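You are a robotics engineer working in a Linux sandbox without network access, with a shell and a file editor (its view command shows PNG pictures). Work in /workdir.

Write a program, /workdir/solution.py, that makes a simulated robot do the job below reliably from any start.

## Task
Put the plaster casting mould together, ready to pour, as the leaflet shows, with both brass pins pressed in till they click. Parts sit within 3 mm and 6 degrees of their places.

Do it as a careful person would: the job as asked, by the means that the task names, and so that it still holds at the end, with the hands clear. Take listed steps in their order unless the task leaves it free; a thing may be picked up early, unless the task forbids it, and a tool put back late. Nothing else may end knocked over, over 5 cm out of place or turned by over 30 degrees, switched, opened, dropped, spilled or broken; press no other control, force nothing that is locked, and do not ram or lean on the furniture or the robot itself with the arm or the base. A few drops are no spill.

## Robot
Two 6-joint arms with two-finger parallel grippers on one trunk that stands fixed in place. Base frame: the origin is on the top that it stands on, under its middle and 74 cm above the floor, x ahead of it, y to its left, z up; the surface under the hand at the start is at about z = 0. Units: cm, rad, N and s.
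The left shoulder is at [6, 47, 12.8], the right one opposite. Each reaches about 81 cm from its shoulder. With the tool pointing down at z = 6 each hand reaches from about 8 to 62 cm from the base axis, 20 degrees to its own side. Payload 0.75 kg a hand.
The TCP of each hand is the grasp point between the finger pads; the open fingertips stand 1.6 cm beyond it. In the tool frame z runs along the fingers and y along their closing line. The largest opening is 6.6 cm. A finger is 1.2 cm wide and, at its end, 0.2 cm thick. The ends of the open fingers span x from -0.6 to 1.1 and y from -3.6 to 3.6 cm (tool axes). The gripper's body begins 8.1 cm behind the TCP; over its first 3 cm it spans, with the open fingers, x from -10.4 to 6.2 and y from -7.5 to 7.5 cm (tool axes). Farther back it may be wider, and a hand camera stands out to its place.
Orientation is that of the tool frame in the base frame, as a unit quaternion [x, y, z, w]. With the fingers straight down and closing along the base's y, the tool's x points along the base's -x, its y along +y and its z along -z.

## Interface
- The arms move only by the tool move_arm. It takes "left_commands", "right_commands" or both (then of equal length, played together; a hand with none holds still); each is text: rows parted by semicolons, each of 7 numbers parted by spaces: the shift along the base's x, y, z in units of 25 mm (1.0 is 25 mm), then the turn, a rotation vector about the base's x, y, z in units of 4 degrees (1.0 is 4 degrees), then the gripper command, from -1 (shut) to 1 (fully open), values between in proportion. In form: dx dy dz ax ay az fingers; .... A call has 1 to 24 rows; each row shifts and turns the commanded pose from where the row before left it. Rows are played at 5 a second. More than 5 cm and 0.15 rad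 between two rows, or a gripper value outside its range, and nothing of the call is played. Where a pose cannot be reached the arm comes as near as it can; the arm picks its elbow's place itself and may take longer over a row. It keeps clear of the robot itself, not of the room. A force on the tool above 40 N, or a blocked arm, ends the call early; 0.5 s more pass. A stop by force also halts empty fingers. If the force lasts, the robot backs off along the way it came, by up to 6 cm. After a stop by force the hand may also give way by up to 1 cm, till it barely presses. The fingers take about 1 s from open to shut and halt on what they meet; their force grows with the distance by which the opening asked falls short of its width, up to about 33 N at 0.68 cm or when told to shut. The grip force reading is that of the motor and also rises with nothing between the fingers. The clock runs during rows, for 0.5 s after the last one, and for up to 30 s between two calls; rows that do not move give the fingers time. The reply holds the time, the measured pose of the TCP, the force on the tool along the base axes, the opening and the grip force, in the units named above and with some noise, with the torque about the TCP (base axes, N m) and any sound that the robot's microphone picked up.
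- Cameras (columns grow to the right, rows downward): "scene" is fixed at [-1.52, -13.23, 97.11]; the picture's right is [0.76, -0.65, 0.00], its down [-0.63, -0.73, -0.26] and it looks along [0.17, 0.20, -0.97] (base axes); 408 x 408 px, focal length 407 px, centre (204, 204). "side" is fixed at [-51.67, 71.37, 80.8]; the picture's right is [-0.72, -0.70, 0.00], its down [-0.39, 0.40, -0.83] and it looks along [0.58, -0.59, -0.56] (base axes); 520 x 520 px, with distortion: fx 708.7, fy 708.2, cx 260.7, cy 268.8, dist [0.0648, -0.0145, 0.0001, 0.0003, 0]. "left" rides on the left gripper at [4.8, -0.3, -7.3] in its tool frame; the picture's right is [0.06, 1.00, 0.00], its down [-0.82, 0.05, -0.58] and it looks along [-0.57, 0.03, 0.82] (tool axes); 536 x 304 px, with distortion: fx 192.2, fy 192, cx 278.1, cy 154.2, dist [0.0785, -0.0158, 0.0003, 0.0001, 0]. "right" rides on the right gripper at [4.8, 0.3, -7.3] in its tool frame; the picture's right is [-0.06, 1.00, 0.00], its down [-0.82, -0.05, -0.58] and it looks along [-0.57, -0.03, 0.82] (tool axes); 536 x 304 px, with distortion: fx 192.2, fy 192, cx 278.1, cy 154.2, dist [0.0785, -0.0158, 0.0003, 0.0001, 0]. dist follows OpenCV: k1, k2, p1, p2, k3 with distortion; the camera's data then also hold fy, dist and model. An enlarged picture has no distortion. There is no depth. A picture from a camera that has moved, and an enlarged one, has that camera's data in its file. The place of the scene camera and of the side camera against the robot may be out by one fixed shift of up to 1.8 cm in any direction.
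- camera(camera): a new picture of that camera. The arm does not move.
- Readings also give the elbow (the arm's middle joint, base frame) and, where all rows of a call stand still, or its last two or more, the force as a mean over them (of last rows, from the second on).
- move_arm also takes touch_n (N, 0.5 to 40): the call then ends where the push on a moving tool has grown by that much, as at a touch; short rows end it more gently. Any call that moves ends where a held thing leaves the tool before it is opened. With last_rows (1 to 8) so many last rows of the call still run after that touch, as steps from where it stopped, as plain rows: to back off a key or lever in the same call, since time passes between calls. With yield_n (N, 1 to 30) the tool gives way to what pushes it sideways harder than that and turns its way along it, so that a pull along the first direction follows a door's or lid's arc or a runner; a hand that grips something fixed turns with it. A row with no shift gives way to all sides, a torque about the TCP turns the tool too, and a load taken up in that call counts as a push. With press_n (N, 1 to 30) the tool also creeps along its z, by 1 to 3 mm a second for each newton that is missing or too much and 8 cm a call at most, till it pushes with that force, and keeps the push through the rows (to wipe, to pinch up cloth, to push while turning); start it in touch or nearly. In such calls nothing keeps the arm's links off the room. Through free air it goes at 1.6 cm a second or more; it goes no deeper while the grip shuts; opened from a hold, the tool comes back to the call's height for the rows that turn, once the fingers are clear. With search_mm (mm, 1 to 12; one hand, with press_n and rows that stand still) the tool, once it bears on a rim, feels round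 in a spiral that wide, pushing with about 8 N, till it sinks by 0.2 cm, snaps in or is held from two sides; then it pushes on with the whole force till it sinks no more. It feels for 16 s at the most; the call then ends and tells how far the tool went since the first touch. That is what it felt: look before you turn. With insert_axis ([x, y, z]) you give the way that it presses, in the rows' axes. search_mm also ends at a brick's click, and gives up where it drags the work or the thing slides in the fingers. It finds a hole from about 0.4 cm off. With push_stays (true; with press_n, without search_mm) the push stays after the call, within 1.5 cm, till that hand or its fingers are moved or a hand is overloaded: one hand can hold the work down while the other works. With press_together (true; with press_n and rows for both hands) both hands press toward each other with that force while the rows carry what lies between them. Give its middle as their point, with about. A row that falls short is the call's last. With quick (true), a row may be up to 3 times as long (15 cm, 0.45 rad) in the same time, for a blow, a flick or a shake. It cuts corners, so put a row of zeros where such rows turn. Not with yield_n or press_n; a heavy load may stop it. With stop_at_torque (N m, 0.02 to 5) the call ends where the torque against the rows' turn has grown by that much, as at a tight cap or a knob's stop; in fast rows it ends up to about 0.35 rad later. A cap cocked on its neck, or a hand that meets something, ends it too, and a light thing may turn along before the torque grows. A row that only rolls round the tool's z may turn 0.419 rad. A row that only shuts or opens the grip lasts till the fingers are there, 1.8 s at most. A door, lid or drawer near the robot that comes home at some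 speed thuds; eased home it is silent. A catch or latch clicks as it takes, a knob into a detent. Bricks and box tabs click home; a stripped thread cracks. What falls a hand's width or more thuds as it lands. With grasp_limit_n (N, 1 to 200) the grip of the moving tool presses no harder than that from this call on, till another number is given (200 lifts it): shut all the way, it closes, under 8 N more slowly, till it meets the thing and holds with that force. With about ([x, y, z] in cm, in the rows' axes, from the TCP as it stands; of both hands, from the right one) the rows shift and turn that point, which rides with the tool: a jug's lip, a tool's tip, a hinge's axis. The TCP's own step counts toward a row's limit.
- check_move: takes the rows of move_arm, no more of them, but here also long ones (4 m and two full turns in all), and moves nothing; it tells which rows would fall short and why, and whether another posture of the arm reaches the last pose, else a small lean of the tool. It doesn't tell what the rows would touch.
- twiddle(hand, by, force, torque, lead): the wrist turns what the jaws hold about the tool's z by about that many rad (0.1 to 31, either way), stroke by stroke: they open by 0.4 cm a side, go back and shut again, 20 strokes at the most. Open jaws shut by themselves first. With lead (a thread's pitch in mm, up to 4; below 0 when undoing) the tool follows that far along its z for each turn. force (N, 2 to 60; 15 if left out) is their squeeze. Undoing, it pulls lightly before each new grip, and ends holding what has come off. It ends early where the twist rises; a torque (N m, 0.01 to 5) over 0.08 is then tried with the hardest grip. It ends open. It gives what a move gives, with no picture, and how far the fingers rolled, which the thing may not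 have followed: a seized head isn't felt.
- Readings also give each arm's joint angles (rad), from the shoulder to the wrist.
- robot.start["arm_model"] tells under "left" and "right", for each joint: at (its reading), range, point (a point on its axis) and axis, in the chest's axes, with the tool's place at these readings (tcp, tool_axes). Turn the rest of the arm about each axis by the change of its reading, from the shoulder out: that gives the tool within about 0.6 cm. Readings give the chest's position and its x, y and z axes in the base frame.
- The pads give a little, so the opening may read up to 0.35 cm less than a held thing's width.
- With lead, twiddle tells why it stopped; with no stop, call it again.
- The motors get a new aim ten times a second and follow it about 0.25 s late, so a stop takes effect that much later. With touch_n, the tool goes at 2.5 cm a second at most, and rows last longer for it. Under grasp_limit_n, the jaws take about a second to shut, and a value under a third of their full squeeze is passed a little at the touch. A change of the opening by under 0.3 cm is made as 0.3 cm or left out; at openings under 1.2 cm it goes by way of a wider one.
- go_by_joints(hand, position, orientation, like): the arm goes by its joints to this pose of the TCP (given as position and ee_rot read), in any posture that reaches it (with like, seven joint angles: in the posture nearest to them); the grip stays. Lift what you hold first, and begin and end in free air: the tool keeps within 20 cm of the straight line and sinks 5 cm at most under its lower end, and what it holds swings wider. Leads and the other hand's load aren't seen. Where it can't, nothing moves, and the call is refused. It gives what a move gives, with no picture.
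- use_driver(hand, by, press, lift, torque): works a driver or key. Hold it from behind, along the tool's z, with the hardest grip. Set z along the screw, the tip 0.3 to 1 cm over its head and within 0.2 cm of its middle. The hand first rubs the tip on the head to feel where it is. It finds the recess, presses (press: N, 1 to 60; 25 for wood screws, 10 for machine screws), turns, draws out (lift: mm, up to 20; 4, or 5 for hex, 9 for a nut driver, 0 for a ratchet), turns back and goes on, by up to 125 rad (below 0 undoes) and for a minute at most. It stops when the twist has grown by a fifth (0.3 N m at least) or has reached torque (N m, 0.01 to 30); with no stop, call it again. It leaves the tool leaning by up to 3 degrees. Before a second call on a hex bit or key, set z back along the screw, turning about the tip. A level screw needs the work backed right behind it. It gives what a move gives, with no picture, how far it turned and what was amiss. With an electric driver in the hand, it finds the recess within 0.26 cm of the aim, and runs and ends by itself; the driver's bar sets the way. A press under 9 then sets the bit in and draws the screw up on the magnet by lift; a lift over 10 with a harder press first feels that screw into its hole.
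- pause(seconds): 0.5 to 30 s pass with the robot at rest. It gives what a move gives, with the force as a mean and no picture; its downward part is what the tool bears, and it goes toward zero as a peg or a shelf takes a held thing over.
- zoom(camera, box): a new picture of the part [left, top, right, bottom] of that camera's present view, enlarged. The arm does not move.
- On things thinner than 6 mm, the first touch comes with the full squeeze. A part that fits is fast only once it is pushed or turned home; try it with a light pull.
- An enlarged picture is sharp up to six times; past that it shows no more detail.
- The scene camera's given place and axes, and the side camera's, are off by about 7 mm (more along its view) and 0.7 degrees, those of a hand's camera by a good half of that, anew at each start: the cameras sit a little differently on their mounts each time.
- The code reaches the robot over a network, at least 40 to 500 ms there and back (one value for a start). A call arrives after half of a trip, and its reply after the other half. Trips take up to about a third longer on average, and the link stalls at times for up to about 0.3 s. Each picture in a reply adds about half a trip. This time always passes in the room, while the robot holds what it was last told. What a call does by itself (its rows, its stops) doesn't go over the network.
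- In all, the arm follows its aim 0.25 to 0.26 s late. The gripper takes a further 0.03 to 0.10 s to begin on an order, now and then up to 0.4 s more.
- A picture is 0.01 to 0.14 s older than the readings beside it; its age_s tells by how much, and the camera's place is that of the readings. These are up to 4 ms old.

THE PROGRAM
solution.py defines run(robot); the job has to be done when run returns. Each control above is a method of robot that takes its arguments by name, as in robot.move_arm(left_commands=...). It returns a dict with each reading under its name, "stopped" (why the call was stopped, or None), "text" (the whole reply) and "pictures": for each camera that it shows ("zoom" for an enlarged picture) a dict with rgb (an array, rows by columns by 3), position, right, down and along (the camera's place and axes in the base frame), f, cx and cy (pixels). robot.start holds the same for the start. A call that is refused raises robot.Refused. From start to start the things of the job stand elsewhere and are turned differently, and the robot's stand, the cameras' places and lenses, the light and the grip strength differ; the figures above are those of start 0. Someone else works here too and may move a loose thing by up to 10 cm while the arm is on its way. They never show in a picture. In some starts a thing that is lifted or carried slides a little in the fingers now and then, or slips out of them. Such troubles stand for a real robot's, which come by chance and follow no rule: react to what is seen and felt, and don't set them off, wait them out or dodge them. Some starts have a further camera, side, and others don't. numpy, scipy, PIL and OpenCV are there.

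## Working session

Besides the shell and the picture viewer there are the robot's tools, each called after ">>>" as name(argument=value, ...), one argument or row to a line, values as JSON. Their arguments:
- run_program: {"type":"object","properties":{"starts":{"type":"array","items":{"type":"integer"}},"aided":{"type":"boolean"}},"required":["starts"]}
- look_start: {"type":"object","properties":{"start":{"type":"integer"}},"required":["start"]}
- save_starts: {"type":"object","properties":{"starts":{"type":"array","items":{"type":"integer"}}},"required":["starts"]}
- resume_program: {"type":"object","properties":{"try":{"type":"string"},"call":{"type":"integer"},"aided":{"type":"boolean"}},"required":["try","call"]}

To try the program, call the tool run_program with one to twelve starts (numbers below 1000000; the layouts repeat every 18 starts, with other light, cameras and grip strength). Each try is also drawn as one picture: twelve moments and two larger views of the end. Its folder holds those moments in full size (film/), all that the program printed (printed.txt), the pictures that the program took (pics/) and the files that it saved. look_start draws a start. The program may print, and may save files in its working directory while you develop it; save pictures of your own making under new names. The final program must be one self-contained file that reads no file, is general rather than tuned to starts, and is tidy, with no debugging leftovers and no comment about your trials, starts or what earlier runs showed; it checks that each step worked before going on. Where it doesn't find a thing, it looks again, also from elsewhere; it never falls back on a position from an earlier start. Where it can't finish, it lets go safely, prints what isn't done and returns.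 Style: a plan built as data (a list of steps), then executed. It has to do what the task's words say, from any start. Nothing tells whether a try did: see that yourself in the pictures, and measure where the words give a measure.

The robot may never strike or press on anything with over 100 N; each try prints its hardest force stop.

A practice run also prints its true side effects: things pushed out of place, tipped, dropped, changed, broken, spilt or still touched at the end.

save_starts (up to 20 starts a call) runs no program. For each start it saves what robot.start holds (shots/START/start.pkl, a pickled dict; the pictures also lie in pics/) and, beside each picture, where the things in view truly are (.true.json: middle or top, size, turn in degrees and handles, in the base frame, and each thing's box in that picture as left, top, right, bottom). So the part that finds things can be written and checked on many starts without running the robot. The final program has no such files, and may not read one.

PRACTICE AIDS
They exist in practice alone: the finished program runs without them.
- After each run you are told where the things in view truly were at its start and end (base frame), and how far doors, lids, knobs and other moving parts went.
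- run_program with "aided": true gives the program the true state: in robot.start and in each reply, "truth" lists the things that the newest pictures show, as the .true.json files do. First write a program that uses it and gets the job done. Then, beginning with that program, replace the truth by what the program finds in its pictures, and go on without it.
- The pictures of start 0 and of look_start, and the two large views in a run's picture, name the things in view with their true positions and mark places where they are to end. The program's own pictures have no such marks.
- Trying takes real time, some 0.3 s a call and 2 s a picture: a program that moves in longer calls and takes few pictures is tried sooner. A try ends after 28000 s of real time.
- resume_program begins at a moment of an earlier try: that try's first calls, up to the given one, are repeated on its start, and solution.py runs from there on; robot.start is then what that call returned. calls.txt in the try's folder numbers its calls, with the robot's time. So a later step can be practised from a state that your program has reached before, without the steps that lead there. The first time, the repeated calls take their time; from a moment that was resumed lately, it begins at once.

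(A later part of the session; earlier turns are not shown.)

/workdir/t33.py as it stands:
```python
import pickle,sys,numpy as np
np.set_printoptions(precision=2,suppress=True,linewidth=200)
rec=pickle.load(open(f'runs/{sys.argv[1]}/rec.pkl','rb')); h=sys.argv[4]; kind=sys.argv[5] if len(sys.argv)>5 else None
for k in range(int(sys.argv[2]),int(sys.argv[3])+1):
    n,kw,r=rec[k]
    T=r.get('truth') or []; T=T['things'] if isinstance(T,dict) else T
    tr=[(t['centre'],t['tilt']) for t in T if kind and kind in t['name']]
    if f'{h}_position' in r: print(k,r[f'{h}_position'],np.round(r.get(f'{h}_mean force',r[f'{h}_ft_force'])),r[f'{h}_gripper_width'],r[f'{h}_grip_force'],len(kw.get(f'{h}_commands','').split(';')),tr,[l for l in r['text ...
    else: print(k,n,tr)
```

View /workdir/w/m0.png

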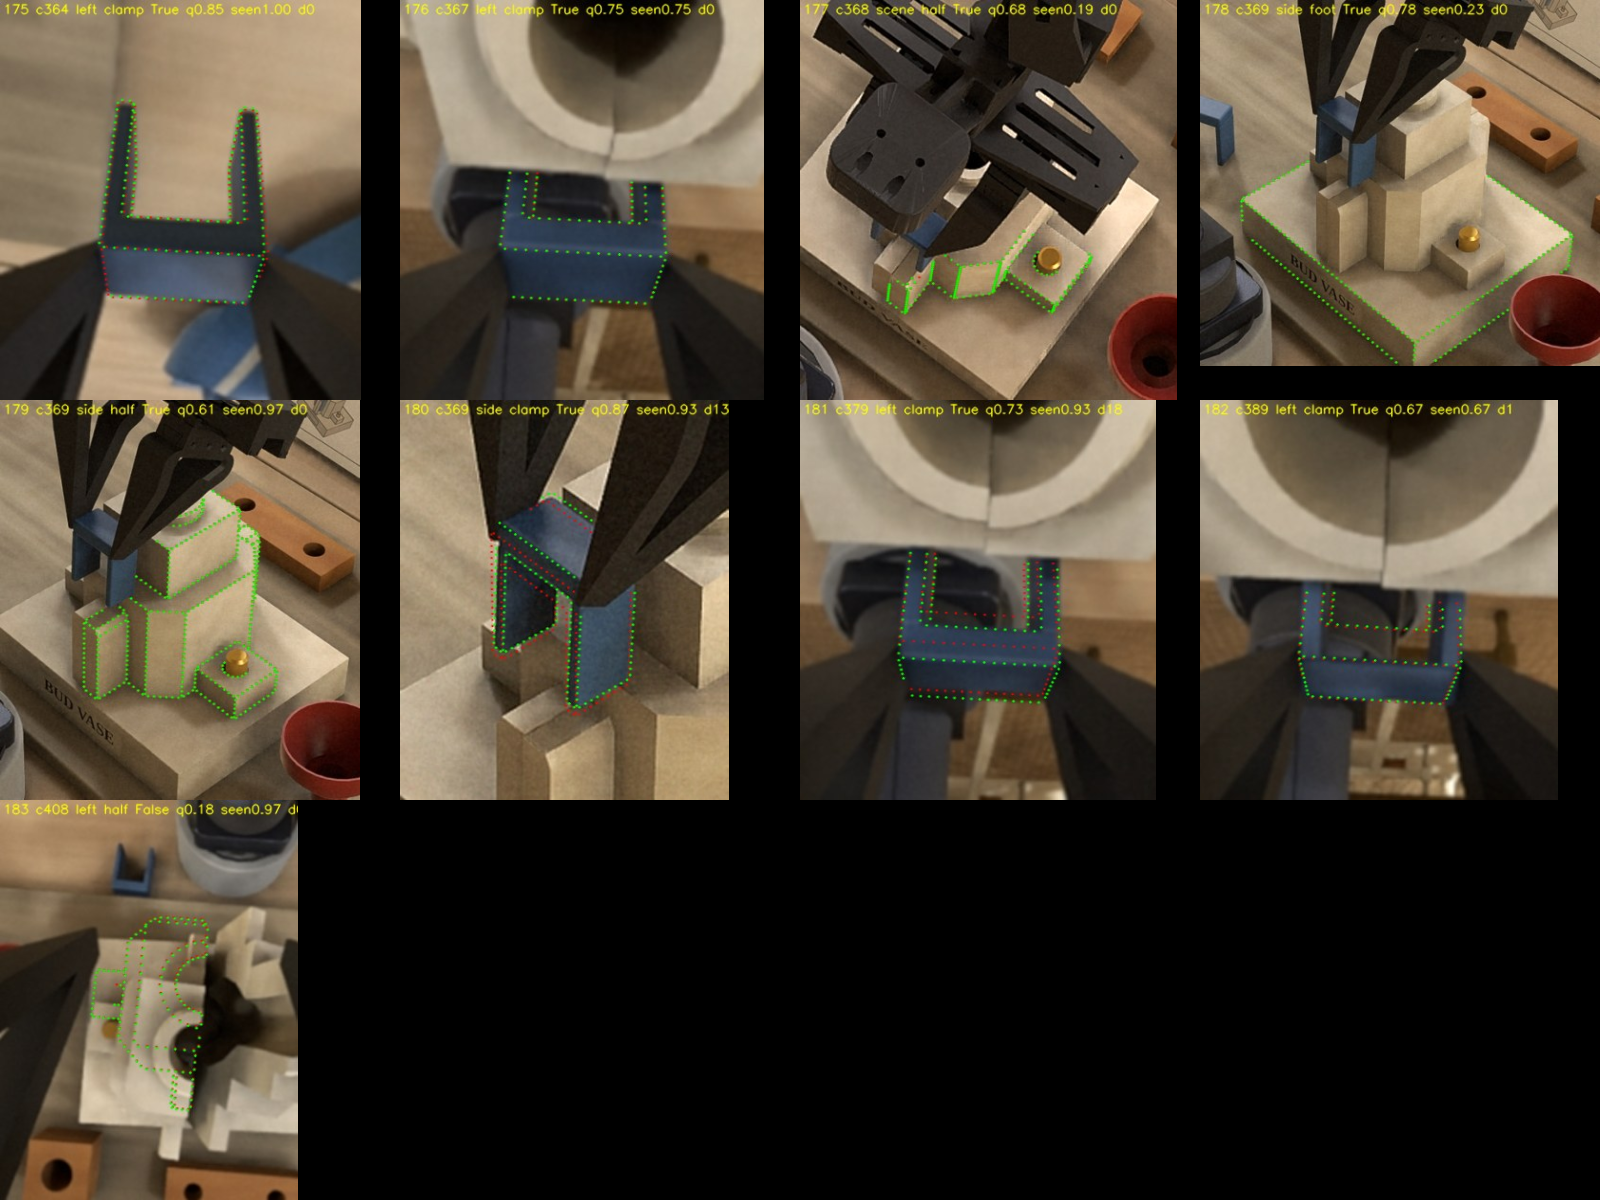

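```bash
cd /workdir && python3 t33.py 021_start142 365 412 left foot | cut -c1-200; python3 t33.py 021_start142 365 412 left clamp | grep -v '\[\] \[\]' | grep -v ' \[\]$' | cut -c1-200
```

```text
365 [15.57, 14.76, 27.35] [-1.  5. -4.] 3.08 25.0 24 [([15.0, -2.5, 2.6], 0)] []
366 [10.31, -2.15, 14.61] [-2. 10. -3.] 3.08 24.8 22 [([15.0, -2.5, 2.6], 0)] []
367 camera [([15.0, -2.5, 2.6], 0)]
368 zoom [([15.0, -2.5, 2.6], 0)]
369 zoom [([15.0, -2.5, 2.6], 0)]
370 [9.77, -2.39, 14.3] [ 2. -4. 10.] 3.08 24.7 3 [([15.0, -2.5, 2.6], 0)] []
371 [9.53, -2.4, 14.19] [ 2. -5. 10.] 3.06 25.0 3 [([15.0, -2.5, 2.6], 0)] []
372 [9.42, -2.4, 14.1] [ 1. -3.  9.] 3.06 24.9 3 [([15.0, -2.5, 2.6], 0)] []
373 [9.39, -2.42, 14.09] [-1.  3.  6.] 3.06 25.0 3 [([15.0, -2.5, 2.6], 0)] []
374 [9.39, -2.41, 14.09] [-1. -1.  7.] 3.06 25.5 3 [([15.0, -2.5, 2.6], 0)] []
375 [9.39, -2.42, 14.1] [-3.  4.  4.] 3.06 24.9 3 [([15.0, -2.5, 2.6], 0)] []
376 [9.4, -2.42, 14.1] [-2. -1.  6.] 3.06 24.7 3 [([15.0, -2.5, 2.6], 0)] []
377 [9.42, -2.43, 14.1] [-3.  3.  6.] 3.06 24.9 3 [([15.0, -2.5, 2.6], 0)] []
378 [9.43, -2.43, 14.1] [-5.  7.  5.] 3.06 24.9 3 [([15.0, -2.5, 2.6], 0)] []
379 camera [([15.0, -2.5, 2.6], 0)]
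380 [9.89, -2.61, 14.21] [-4.  7.  8.] 3.06 24.8 6 [([15.0, -2.5, 2.6], 0)] []
381 [9.8, -2.64, 14.15] [-2. -3. 15.] 3.06 24.7 3 [([15.0, -2.5, 2.6], 0)] []
382 [9.57, -2.61, 13.95] [-3. -4. 16.] 3.06 25.2 3 [([15.0, -2.5, 2.6], 0)] []
383 [9.31, -2.57, 13.72] [-4. -3. 14.] 3.08 25.0 3 [([15.0, -2.5, 2.6], 0)] []
384 [9.22, -2.54, 13.59] [-5. -6. 15.] 3.08 25.3 3 [([15.0, -2.5, 2.6], 0)] []
385 [9.18, -2.51, 13.49] [-5. -8. 15.] 3.08 25.7 3 [([15.0, -2.5, 2.6], 0)] []
386 [9.17, -2.48, 13.45] [-7. -7. 15.] 3.08 24.6 3 [([15.0, -2.5, 2.6], 0)] []
387 [9.14, -2.45, 13.35] [-7. -5. 14.] 3.08 24.6 3 [([15.1, -2.5, 2.6], 0)] []
388 [9.15, -2.42, 13.34] [-9.  0. 12.] 3.08 24.3 3 [([15.1, -2.4, 2.6], 0)] []
389 camera [([15.1, -2.4, 2.6], 0)]
390 [9.21, -2.42, 13.35] [-10.   7.   8.] 3.08 25.5 3 [([15.1, -2.4, 2.6], 0)] []
391 [9.24, -2.43, 13.35] [-10.   8.   8.] 3.08 25.4 3 [([15.1, -2.4, 2.6], 0)] []
392 [9.27, -2.45, 13.34] [-10.   9.   8.] 3.08 24.9 3 [([15.1, -2.4, 2.6], 0)] []
393 [9.29, -2.45, 13.35] [-9.  5.  8.] 3.08 25.2 3 [([15.1, -2.4, 2.6], 0)] []
394 [9.31, -2.43, 13.36] [-9.  5.  8.] 3.08 25.3 3 [([15.1, -2.4, 2.6], 0)] []
395 [9.34, -2.42, 13.38] [-9.  5.  8.] 3.08 24.8 3 [([15.1, -2.4, 2.6], 0)] []
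396 [9.36, -2.42, 13.39] [-9.  5.  8.] 3.08 25.1 3 [([15.1, -2.4, 2.6], 0)] []
397 [9.39, -2.42, 13.4] [-10.   8.   7.] 3.08 24.5 3 [([15.2, -2.4, 2.6], 0)] []
398 [9.41, -2.45, 13.41] [-10.  10.   8.] 3.08 25.6 3 [([15.2, -2.4, 2.6], 0)] []
399 [9.19, -2.43, 13.11] [-6. -4. 15.] 3.08 25.1 3 [([15.2, -2.4, 2.6], 0)] []
400 [8.97, -2.42, 12.63] [-7. -4. 12.] 3.08 25.1 3 [([15.2, -2.4, 2.6], 0)] []
401 [8.95, -2.35, 11.52] [-8. -3.  9.] 3.08 25.0 3 [([15.5, -2.4, 2.6], 0)] []
402 [9.86, -2.19, 11.09] [-6.  1.  6.] 3.96 0.1 4 [([15.7, -2.5, 2.6], 0)] []
403 [11.77, -2.03, 11.54] [-7.  8. -0.] 3.98 0.5 8 [([17.0, -2.4, 2.6], 0)] []
404 [13.75, -2.13, 13.47] [-8. 11. -1.] 4.0 0.2 7 [([17.1, -2.4, 2.6], 0)] []
405 [14.28, -2.85, 15.9] [  1. -12.  13.] 3.72 0.0 24 [([17.1, -2.3, 2.6], 0)] []
406 [15.35, -2.72, 15.51] [  0. -12.  16.] 3.77 0.0 12 [([17.1, -2.3, 2.6], 0)] []
407 [15.2, -2.79, 16.03] [-2. -9. 20.] 6.31 0.0 4 [([17.1, -2.3, 2.6], 0)] []
408 camera [([17.1, -2.2, 2.6], 0)]
409 [10.25, 5.41, 11.0] [-1. -1.  3.] 6.56 0.1 23 [([17.1, -2.2, 2.6], 0)] []
410 camera [([17.1, -2.2, 2.6], 0)]
411 [15.5, -2.26, 14.17] [-4. 10. -1.] 6.56 0.0 24 [([17.1, -2.2, 2.6], 0)] []
412 [15.51, -2.27, 14.18] [-5. 10. -2.] 6.56 0.0 1 [([17.1, -2.2, 2.6], 0)] []
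367 camera [([11.5, 12.9, 3.2], 0), ([10.3, -2.1, 12.3], 2)]
368 zoom [([11.5, 12.9, 3.2], 0), ([10.3, -2.1, 12.3], 2)]
369 zoom [([11.5, 12.9, 3.2], 0), ([10.3, -2.2, 12.3], 2)]
379 camera [([11.5, 12.9, 3.2], 0), ([9.8, -2.4, 12.0], 12)]
389 camera [([11.5, 12.9, 3.2], 0), ([9.6, -2.5, 11.7], 27)]
408 camera [([11.6, 12.9, 3.2], 0), ([3.7, -8.5, 0.9], 90)]
410 camera [([11.6, 12.9, 3.2], 0), ([3.7, -8.5, 0.9], 90)]
```

```bash
cd /workdir && cat src/60_*.py src/20_*.py
```

```text
# ------------------------------------------------------------------ choosing how to move

STAND_OFF, LIFT = 5.0, 4.0
RELAY_COST, LEG_COST = 5.0, 0.8
DOWN = turn(Y * np.pi)
ARM_BALLS = {1: np.array([(0, 0, 18, 3.6), (0, 0, 24, 3.6), (0, 0, 30, 3.6), (6, 0, 30, 3.8)]),
             2: np.array([(0, 0, z, 3.4) for z in (6, 12, 18, 24, 30)]), 5: PALM_BALLS}


@dataclass(eq=False)
class Step:
    """One part to fit, with its pose on the foot."""
    name: str
    kind: Kind
    place: np.ndarray
    entry: float                # how far above its place it meets what takes it
    drops: tuple = (0.0,)       # the heights above its place from which it may be let go
    aside: tuple = (0, 0, 0)    # the side from which it comes in, to keep clear of its neighbours
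    rests_on: Kind = FOOT
    press: float = 0.0          # the force with which it may be pressed home
    clicks: bool = False
    slides: bool = False        # whether it can be drawn into place where it sits

    @property
    def rise(self):
        return self.entry + 1.8


@dataclass
class Goal:
    """Where a step's part is to go: halfway between its place and where the parts that bear it would have it."""
    step: Step
    foot: Thing
    bearers: list

    @property
    def pose(self):
        spot = self.step.place[:3, 3]
        slips = [moved(thing.local @ inverse(thing.goal.step.place), spot) - spot for thing in self.bearers]
        return self.foot.pose @ shift(np.mean(slips or [0 * spot], axis=0) * (0.5, 0.5, 0)) @ self.step.place


def raised(pose, height):
    return shift(0, 0, height) @ pose


def backed(pose, distance):
    return pose @ shift(0, 0, -distance)


def variants(kind):
    """The motions that leave a part looking the same."""
    spins = SPIN * np.arange(round(ALL_ROUND / SPIN) if kind.is_round else 1)
    return np.array([twin @ turn(Z * spin) for twin in kind.twins for spin in spins])


def crowding(room, wanted):
    return np.where(room > -0.15, np.maximum(1 - room / wanted, 0) ** 2, np.inf)


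class Space:
    """The room that an arm has among the things as they lie. A cost is infinite where a move cannot be made.

    `slack` lets the joints pass their working ranges by a little, for a part that is in the hand already.
    """

    def __init__(self, arm, terrain, slack=0.0):
        self.arm, self.terrain, self.slack = arm, terrain, slack

    def rooms(self, q, openings):
        """The least room round the fingers, and round the rest of the arm, in each posture."""
        frames = self.arm.frames(q + self.arm.offsets)
        finger = FINGER_POINTS + np.multiply.outer(openings / 2, Y)[..., None, :]
        fingers = moved(frames[5], np.concatenate([finger, finger * (1, -1, 1)], -2))
        body = [(self.terrain.room(moved(frames[k], balls[:, :3])) - balls[:, 3]).min(-1)
                for k, balls in ARM_BALLS.items()]
        return self.terrain.room(fingers + TIP_LEEWAY).min(-1), np.min(body, axis=0)

    def rate(self, stages):
        """The cost of passing through stages, each a stack of tool poses with the openings of the fingers."""
        cost = np.where(stages[0][0][..., 2, 2] < 0.2, 0.0, np.inf)
        postures = np.zeros((len(stages), *cost.shape, 6))
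        for q, (poses, _) in zip(postures, stages):
            live = np.isfinite(cost)
            q[live] = self.arm.readings_at(poses[live])
            sound = (posture_room(q) > -self.slack) & (np.abs(q - postures[0]).max(-1) < 1)
            cost[~sound] = np.inf
        for q, (_, openings) in zip(postures, stages):
            live = np.isfinite(cost)
            fingers, body = self.rooms(q[live], np.broadcast_to(openings, cost.shape)[live])
            cost[live] = np.maximum(cost[live], 5 * crowding(fingers, 0.55) + 6 * crowding(body, 1.8))
        return cost + np.max(strain(postures), axis=0)

    def rate_handling(self, tools, widths, openings, rise):
        """The cost of coming along the fingers to tool poses, shutting and rising; or of the reverse."""
        return self.rate([(backed(tools, back), openings) for back in (0, 1.5, 3, STAND_OFF)]
                         + [(raised(tools, up), widths) for up in (rise / 2, rise)])

    def rate_grasps(self, kind, grasps, poses, rise=LIFT):
        """The cost of handling a part at poses, for each of its variants and each grasp."""
        tools = (poses[..., None, :, :] @ variants(kind))[..., None, :, :] @ np.array([g.pose for g in grasps])
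        widths, openings = np.array([(g.width, g.opening) for g in grasps]).T
        repeats = sum(3 * np.exp(-np.sum((tools - failed)[..., :3, :] ** 2 * (3, 3, 3, 0.2), axis=(-1, -2)))
                      for failed in self.arm.failures)
        return self.rate_handling(tools, widths, openings, rise) + 0.4 * np.maximum(-tools[..., 2, 0], 0) + repeats

    def rate_stops(self, kind, stops):
        """The same for the best variant at each of many stops."""
        return np.vstack([self.rate_grasps(kind, kind.grasps, stops[k:k + 16]).min(1) for k in range(0, len(stops), 16)])

    def rate_goal(self, kind, grasps, goal):
        """The same at a goal, for each height from which the part is let go."""
        return np.array([self.rate_grasps(kind, grasps, raised(goal.pose, drop), goal.step.rise - drop) + 0.8 * drop
                         for drop in goal.step.drops])

    def viewpoints(self, point, distance):
        """Tool poses from which the hand's camera has a point before it, with their costs."""
        ahead = moved(self.arm.camera.local, distance * unit((0, -0.3, 1)))
        angles = grid(np.arange(0, 360, 20), np.arange(-40, 61, 20))
        poses = np.array([shift(point) @ turn(Z * heading) @ turn(Y * lean) @ DOWN @ shift(-ahead)
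                          for heading, lean in angles * DEG])
        return poses, self.rate([(poses, WIDEST), (raised(poses, -2.5), WIDEST)]) + 2.0 * (angles[:, 1] < -30)

    def least_room(self, q):
        arm = self.arm
        fingers, body = self.rooms(q, np.array(arm.width))
        if arm.held is None:
            return np.minimum(fingers, body)
        skin = arm.held.kind.shape.points
        load = moved(arm.pose_at(q), moved(arm.held.local, skin[::1 + len(skin) // 80]))
        return np.min([fingers, body, self.terrain.room(load).min(-1)], axis=0)

    def route(self, goal):
        """Joint readings to pass through on a clear way to a posture, with as wide a berth as can be had."""
        arm, dice, ends = self.arm, np.random.default_rng(0), np.array([self.arm.q, goal])
        poses, rooms = arm.pose_at(ends), self.least_room(ends)
        if rooms[1] < -0.4:
            raise Trouble(f"the {arm.name} hand has no room where it is to go")
        higher = arm.readings_at(np.vstack([raised(poses, up) for up in (3, 7, 13)]))
        anchors = np.vstack([ends, higher[posture_room(higher) > 0]])
        a, b = dice.choice(anchors, (2, 240))
        strays = dice.normal((0, -0.7, -0.4, 0, 0, 0), (1, 1, 1, 0.5, 1, 0.5), a.shape) * dice.uniform(0, 0.5, (240, 1))
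        stations = np.clip(a + (b - a) * np.clip(dice.uniform(-0.4, 1.4, a.shape), 0, 1) + strays, *JOINT_RANGE.T)

        def is_clear(q):
            away = np.linalg.norm(arm.pose_at(q)[:, None, :3, 3] - poses[:, :3, 3], axis=2)
            wanted = np.min(np.minimum(rooms, 0.7 * rooms) - 0.1 + 0.07 * berth * away, axis=1)
            return self.least_room(q) >= np.minimum(wanted, berth)

        for berth in (2.4, 1.4, 0.7):
            inner = np.vstack([anchors[2:], stations])
            path = shortest_path(np.vstack([ends, inner[is_clear(inner)]]), is_clear)
            if path is not None:
                return path
        raise Trouble(f"the {arm.name} arm has no clear way")


def shortest_path(stations, is_clear):
    """The stations to pass from the first to the second, trying straight legs between them as they are needed."""
    lengths = np.linalg.norm((stations[:, None] - stations) * (1, 1, 1, 0.4, 0.5, 0.2), axis=2)
    lengths, tried = lengths + LEG_COST, set()
    for _ in range(1200):
        distances, toward = dijkstra(lengths, indices=1, return_predecessors=True)
        if np.isinf(distances[0]):
            break
        path = [0]
        while path[-1] != 1:
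            path.append(toward[path[-1]])
        for i, j in set(zip(path[:-1], path[1:])) - tried:
            tried.add((i, j))
            a, b = stations[[i, j]]
            if not is_clear(np.linspace(a, b, 2 + int(30 * np.abs(b - a).max()))).all():
                lengths[i, j] = lengths[j, i] = np.inf
        if np.isfinite(lengths[path[:-1], path[1:]]).all():
            return stations[path[1:]]
    return None


def strain(q):
    """The cost of postures near the ends of the joints' ranges, stretched far, or with a straight wrist."""
    return (2.5 * crowding(posture_room(q), 0.06) + 1.5 * np.maximum(1 - (q[..., 2] - 0.5) / 0.5, 0) ** 2
            + 1.5 * np.maximum(1 - (q[..., 4] - 0.28) / 0.4, 0) ** 2)


def best_index(costs):
    return np.unravel_index(np.argmin(costs), costs.shape)


@dataclass
class Transfer:
    """One carry of a part: by which arm and grasp, on which variant of it, and to which stops if not to its place."""
    cost: float
    thing: Thing
    arm: Arm
    variant: np.ndarray
    grasp: Grasp
    stops: np.ndarray = ()


def resting_places(world, thing, dense=False, ignoring=(), rests=None):
    """Poses on free parts of the board, some way apart, where a part can be set down between two carries."""
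    kind, poses, (spacing, step) = thing.kind, [], (4.0, 20 * DEG) if dense else (9.0, 30 * DEG)
    free = np.abs(world.obstacles([thing, *ignoring]) - BOARD_TOP) < 0.4
    room = CELL * cv2.distanceTransform(free.astype(np.uint8), cv2.DIST_L2, 3)
    spots = moved(world.board.pose, grid(np.arange(-33, 34), np.arange(-12, 13), [BOARD_TOP]))
    for lying in resting_poses(kind, rests or kind.rests[:kind.steady], step):
        rooms = room[map_cells(spots[:, None] + moved(lying, np.vstack([kind.shape.corners, kind.shape.inner])))].min(1)
        while rooms.max() > (0.7 if kind is HALF else 2.0):
            spot = spots[rooms.argmax()]
            poses.append(shift(spot) @ lying)
            rooms[np.linalg.norm(spots - spot, axis=1) < spacing] = 0
    return np.reshape(poses, (-1, 4, 4))


def plan_transfer(world, thing, goal, stops=(), ignoring=()):
    """The best next carry of a part: straight to its goal or by way of some stops; with no goal, just to a stop."""
    kind, terrain = thing.kind, Terrain(world.obstacles([thing, *ignoring]))
    spaces, flaws = [Space(arm, terrain) for arm in world.arms], np.array([g.cost for g in kind.grasps])
    take = np.array([space.rate_grasps(kind, kind.grasps, thing.pose) for space in spaces]) + flaws
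    give = np.full_like(take[:, 0], np.inf)
    if goal:
        give = np.array([space.rate_goal(kind, kind.grasps, goal).min(axis=(0, 1)) for space in spaces])
    onward = give
    if len(stops) and np.isfinite(take).any():
        there = np.array([space.rate_stops(kind, stops) for space in spaces])
        for _ in range(2):
            beyond = (there + flaws + onward[:, None]).min(axis=(0, 2))[:, None] if goal else 0.0
            via = there + RELAY_COST + beyond
            onward = np.minimum(give, via.min(1))
    total = take + onward[:, None]
    hand, variant, grasp = best_index(total)
    transfer = Transfer(total.min(), thing, world.arms[hand], variants(kind)[variant], kind.grasps[grasp])
    if onward[hand, grasp] < give[hand, grasp]:
        costs = via[hand, :, grasp]
        transfer.stops = stops[np.argsort(costs)[:np.sum(costs < costs.min() + 1.0)]]
    return transfer


def cheapest(transfers):
    return min(transfers, key=lambda transfer: transfer.cost)


def plan_delivery(world, things, goal, ignoring=()):
    """The best next carry of any of some parts toward a goal, with ever more stops to choose from till it is good."""
    best = cheapest(plan_transfer(world, thing, goal, (), ignoring) for thing in things)
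    for dense, good in ((False, 1.3 * RELAY_COST), (True, 3 * RELAY_COST)):
        if best.cost > good:
            best = cheapest(plan_transfer(world, thing, goal, resting_places(world, thing, dense, ignoring), ignoring)
                            for thing in things)
    return best


def plan_move(world, things, goal):
    """The best next carry for a goal: that of one of the parts meant for it, or of another that is in their way."""
    best = plan_delivery(world, things, goal)
    others = [other for other in world.things if other.kind in PARTS and not other.goal]
    if best.cost < 2.5 * RELAY_COST or (ideal := plan_delivery(world, things, goal, others)).cost >= best.cost - RELAY_COST:
        return best
    sites = np.array([moved(pose, ideal.thing.kind.shape.centre)
                      for pose in (ideal.thing.pose, goal.pose, *ideal.stops[:1])])
    for other in others:
        distance = np.linalg.norm(sites - other.middle, axis=1).min()
        if other is not ideal.thing and distance < 16:
            stops = resting_places(world, other)
            away = np.linalg.norm(moved(stops, other.kind.shape.centre[None]) - sites, axis=2).min(1)
            clearing = plan_transfer(world, other, None, stops[away > 26])
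            if clearing.cost > 2 * RELAY_COST:
                clearing = plan_transfer(world, other, None, stops[away > 18])
            clearing.cost += (min(plan_delivery(world, [ideal.thing], goal, [other]).cost, 100 + distance)
                              + RELAY_COST * other.shunts)
            best = cheapest([best, clearing])
    return best


# ------------------------------------------------------------------ the gripper

TIP = np.array([0.33, 0.0, 1.6])
WIDEST = 6.6
BLADE = np.vstack([box((-0.17, 0.83), (0, 0.1), (1.6,)), box((-1.84, 1.91), (0.43, 2.19), (-3.5,))])
KNUCKLE = np.vstack([BLADE[4:], box((-2.9, 3.0), (0.5, 2.65), (-4.5, -5.6)), box((-2.2, 2.2), (0.5, 2.6), (-7,))])
SIDES = (1, -1)
FINGERS = [Shape([BLADE * (1, side, 1), KNUCKLE * (1, side, 1)]) for side in SIDES]
BLADES = [Shape([BLADE * (1, side, 1)], step=0.2,
                hollow=lambda p: (p[:, 2] < -2.6) | ((p[:, 0] > 0.9) & (np.abs(p[:, 1]) < 0.4))) for side in SIDES]
PALM = Shape([box((-2.4, 2.4), (-7.5, 7.5), (-9.8, -7)), box((-3.5, 2.5), (-3.3, 3.3), (-23, -9.8)),
              box((-11.7, -3.5), (-2.6, 2.6), (-13.8, -9.2)), box((2.4, 6.3), (-1.3, 1.3), (-9, -7))], step=3)
LINK = Shape([box((-3, 3), (-3.8, 3.8), (-3, 32))], step=3)


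def finger_points():
    """Points over the skin of one finger, at an opening of zero."""
    rows = []
    for k, share in enumerate(np.linspace(0, 1, 13)):
        low_in, low_out, high_in, high_out = BLADE[:4] + share * (BLADE[4:] - BLADE[:4])
        rows += [low_in, low_out, high_in, high_out] + [(low_out + high_out) / 2, (low_in + high_in) / 2] * (k % 3 == 0)
    return np.vstack([rows, grid((-2.9, 0, 3.0), (0.5, 2.65), (-4.5, -5.6))])


FINGER_POINTS = finger_points()
TIP_LEEWAY = np.tile(np.clip(0.2 * (FINGER_POINTS[:, 2:] - 0.6), 0, 0.2) * Z, (2, 1))
PALM_BALLS = np.array([(x, y, -8.4, 1.6) for x in (-1.1, 1.1) for y in (-6.2, -3.1, 0, 3.1, 6.2)] + [
    (5.1, 0, -8, 1.4), (-9.2, -0.8, -11.4, 2.6), (-9.2, 0.8, -11.4, 2.6), (-5.3, 0, -12, 2.4),
    (0, 0, -12, 3.2), (0, 0, -16, 3.4), (0, 0, -20, 4.2)])


# ------------------------------------------------------------------ the things of the job

@dataclass
class Grasp:
    """The tool's pose in the part's frame, the width between the pads, and how much worse than the best it is."""
    pose: np.ndarray
    width: float
    cost: float

    @property
    def opening(self):
        return min(self.width + (1.2 if self.width > 4 else 0.9), WIDEST)


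@dataclass(eq=False)
class Kind:
    name: str
    shape: Shape
    detail: float               # pixels to the centimetre that a search needs
    rests: list                 # the ways it lies: its own direction that points down, and the headings that differ
    tint: tuple = None          # ranges of log(red / green) and log(green² / red / blue), against the foot's white
    tinted: Shape = None        # what has that tint, if not all of it
    twins: tuple = (np.eye(4),)
    lookalikes: tuple = ()      # turns that leave its outline nearly the same, unless it is seen from one direction
    telling: tuple = (0, 1, 0)  # that direction
    is_round: bool = False
    grasps: list = field(default_factory=list)
    feel_down: float = 0.0      # how much deeper than a grasp says the fingertips feel for the table
    steady: int = 1             # how many of the ways it lies are fit for setting it down

    def __post_init__(self):
        self.tinted, self.tint_weight = self.tinted or self.shape, 1.0 if self.tint else 0.0

    @property
    def tilt(self):
        """How far from level it may be found: only the parts to be picked up lie about anyhow."""
        return 0.1 if self.grasps else 0.012


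def pinches(spot, closing, width, leans, depth, cost=0.0, ahead=-Z):
    """Grasps that shut on a spot, the fingers pointing along `ahead` turned about the closing line."""
    grasps = []
    for lean, side in itertools.product(leans, SIDES):
        along = turn(closing * lean * DEG)[:3, :3] @ ahead
        rot = np.c_[np.cross(side * closing, along), side * closing, along]
        beyond = depth(lean * DEG) if callable(depth) else depth
        grasps.append(Grasp(frame(rot, spot + beyond * along - rot @ TIP), width, cost + min(abs(lean) / 90, 1) ** 2))
    return grasps


def pin_depth(lean):
    """How far the fingertips can pass the axis of a lying pin and stay clear of the table."""
    return (0.48 - 0.5 * np.cos(lean)) / max(np.sin(lean), 0.2) if lean > 0.3 else 0.2


def half_shape():
    cavity = np.array([(1.8, 0), (2.5, 1.6), (2.6, 3.0), (2.0, 4.8), (1.1, 6.2), (1.1, 10.2)])
    arc = dict(sides=16, arc=(-np.pi / 2, np.pi / 2))
    body = prism([(0, -4), (2.6, -4), (4, -2.6), (4, 2.6), (2.6, 4), (0, 4)], (0, 6.2))
    neck = box((0, 2.6), (-2.6, 2.6), (6.2, 9.55))
    spigot = lathe([(1.7, 9.55), (1.7, 10.2)], **arc)
    lug = box((4, 7), (-1.6, 1.6), (0, 1.6))
    flange = np.vstack([box((0, 1.1), (4, 6.15), (0, 4.6)), box((0, 0.9), (4, 6.15), (5,))])
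    lines = [(np.insert(cavity * (side, 1), 0, 0, axis=1), -X) for side in SIDES]
    lines += [(ring(1.1, 10.2, **arc), Z), (ring(0.7, 1.6, (PIN_SPACING, 0), sides=16), Z)]
    return Shape([body, neck, spigot, lug, flange, flange * (1, -1, 1)], lines, step=0.35,
                 hollow=lambda p: np.hypot(p[:, 0], p[:, 1]) < np.interp(p[:, 2], *cavity.T[::-1]) - 0.01)


PIN_SPACING, FOOT_TOP, BOARD_TOP = 5.4, 2.8, 1.2
HALF_TURN = turn(Z * np.pi)
ALL_ROUND, HALF_ROUND, NO_HEADING = 2 * np.pi, np.pi, 0.0
SPIN = 15 * DEG                 # the step by which a round part is tried about its axis
HOLDERS = [box((-9, 1), (7.9, 11.1), (BOARD_TOP, 2.6)), box((6.3, 10.7), (6.3, 10.7), (BOARD_TOP, 3.8))]

FOOT = Kind("foot", Shape([box((-7.8, 7.8), (-6.6, 6.6), (0, FOOT_TOP))],
                          [(ring(0.64, FOOT_TOP, (side * PIN_SPACING, 0), sides=16), Z) for side in SIDES]
                          + [(ring(1.72, FOOT_TOP), Z)], step=0.4),
            3.0, [(-Z, HALF_ROUND)])

BOARD = Kind("board", Shape([box((-34, 34), (-13, 13), (0, BOARD_TOP)), *HOLDERS],
                            [(ring(0.66, 2.6, (x, 9.5), sides=12), Z) for x in (-7, -1)]
                            + [(ring(1.08, 3.8, (8.5, 8.5), sides=12), Z)], step=0.8),
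             2.0, [(-Z, ALL_ROUND)], tint=((0.24, 0.55), (0.0, 0.25)), tinted=Shape(HOLDERS, step=5))

PAGE = shift(0, -9.65, 0.45) @ turn(X * 59.75 * DEG)
PRINT = [[(x, 0.6, 0), (x, 26.7, 0)] for x in (-6.72, 6.72)] + [
    [(9.4, 0.95, 0), (17.5, 0.95, 0), (17.5, 7.7, 0), (9.4, 7.7, 0), (9.4, 0.95, 0)]]
LEAFLET = Kind("leaflet", Shape([moved(PAGE, box((-21, 21), (-0.1, 29.9), (-0.1, 0)))],
                                [(moved(PAGE, line), PAGE[:3, 2]) for line in PRINT], step=1.2),
               2.5, [(-Z, ALL_ROUND)], tint=((-0.03, 0.04), (-0.06, 0.05)))

PIN = Kind("pin", Shape([lathe([(0.45, 0), (0.6, 0.15), (0.6, 3.85), (0.45, 4)], sides=24)], step=0.15),
           8.0, [(X, HALF_ROUND), (-Z, NO_HEADING)], tint=((0.05, 0.55), (0.36, 1.2)),
           twins=(np.eye(4), turn(Y * np.pi, 2 * Z)), is_round=True, feel_down=0.25,
           grasps=pinches(2.9 * Z, Y, 1.2, (0, 10, 47, 54, 61, 70), pin_depth)
           + pinches(2.9 * Z, Y, 1.2, (20, 30, 39, 80), pin_depth, 2.0)
           + pinches(2 * Z, Y, 1.2, (60, 90), pin_depth, 1.0)
           + [grasp for side in SIDES for grasp in pinches(2 * Z + side * Y / 4, Z, 4.0, (0, 7.5), 0.15, 1.0, ahead=-X)])

HALF = Kind("half", half_shape(), 4.0,
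            [(-Z, ALL_ROUND), (-X, ALL_ROUND), ((0.87, 0, 0.48), ALL_ROUND), ((0.6, 0.78, 0.15), ALL_ROUND),
             ((0.6, -0.78, 0.15), ALL_ROUND)],
            grasps=pinches(np.array([1.6, 0, 7.8]), Y, 5.2, range(-80, 81, 10), 0.7)
            + [grasp for side in SIDES for grasp in pinches(np.array([1.3, side * 1.85, 8.2]), X, 2.6,
                                                            side * np.array([0, -20, -40, -60, -90]), 0.6, 5.5)])

CLAMP = Kind("clamp", Shape([box((-1.55, 1.55), (-0.9, 0.9), (3.25, 4))]
                            + [box((side * 1.55, side * 1.2), (-0.9, 0.9), (0, 3.25)) for side in SIDES], step=0.2),
             7.0, [(-Z, HALF_ROUND), (X, ALL_ROUND), (Y, ALL_ROUND), (Z, HALF_ROUND)],
             tint=((-0.55, -0.12), (-0.35, 0.05)), twins=(np.eye(4), HALF_TURN), steady=3,
             lookalikes=tuple(turn(Y * angle * DEG, 2 * Z) for angle in (90, 180, 270)),
             grasps=pinches(3.1 * Z, X, 3.1, (0, 15, 23, 30, 45, 60, 75, 90, -23, -45), 0.4)
             + pinches(np.array([0, 0.25, 3.4]), X, 3.1, (0, 19, 22, 25, 28, 32), 0.15, 0.7)
             + pinches(3.6 * Z, Y, 1.8, (0, 15, 30), 0.6, 0.5)
             + pinches(2 * Z, X, 3.1, (105, 120, 135, 150, 180), 0.4)
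             + pinches(np.array([1.1, 0, 3.5]), Y, 1.8, range(45, 151, 15), 0.35, 0.5)
             + pinches(np.array([1.2, 0, 2]), Z, 4.0, range(-135, 136, 15), 0.45, 2.0, ahead=-X))

COLLAR = Kind("collar", Shape([lathe([(2.7, 0), (2.7, 3.2)])], [(ring(1.1, 3.2), Z), (ring(1.8, 0), -Z)]),
              5.0, [(-Z, NO_HEADING), (X, ALL_ROUND), (Z, NO_HEADING)], is_round=True, steady=2,
              lookalikes=(turn(X * np.pi, 1.6 * Z),), telling=(0, 0.5, 0.87),
              grasps=pinches(1.7 * Z, Y, 5.4, (0, 15, 30, 45, 53, 60, 66, 72, 78), 0.7)
              + pinches(1.6 * Z, Y, 5.4, (90, 105, 120, 128, 135, 150), 0.7, 1.0))

FUNNEL = Kind("funnel", Shape([lathe([(0.9, 0), (0.9, 1.8)], sides=24), lathe([(1.4, 1.8), (2.72, 3.4), (2.75, 4.75)])],
                              [(ring(0.8, 2.2), Z)], mouth=(2.5, 4.75), step=0.2),
              5.0, [(-Z, NO_HEADING), ((0.88, 0, -0.47), ALL_ROUND), (X, ALL_ROUND), (Z, NO_HEADING)],
              tint=((0.55, 3.0), (-3.0, -0.25)), is_round=True, steady=2,
              grasps=pinches(4.0 * Z, Y, 5.45, (0, 15, 30, 45, 60), 0.6)
              + pinches(4.0 * Z, Y, 5.45, (75, 90, 120, 135), 0.5, 2.0))

SEATS = {PIN: [(-7, 9.5, 1.4, 0.9), (-1, 9.5, 1.4, 0.9)], FUNNEL: [(8.5, 8.5, 1.8, 1.3)]}
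PARTS = (FUNNEL, HALF, COLLAR, CLAMP, PIN)
WANTED = {FOOT: 1, BOARD: 1, LEAFLET: 1, FUNNEL: 1, HALF: 2, COLLAR: 1, CLAMP: 2, PIN: 2}
```

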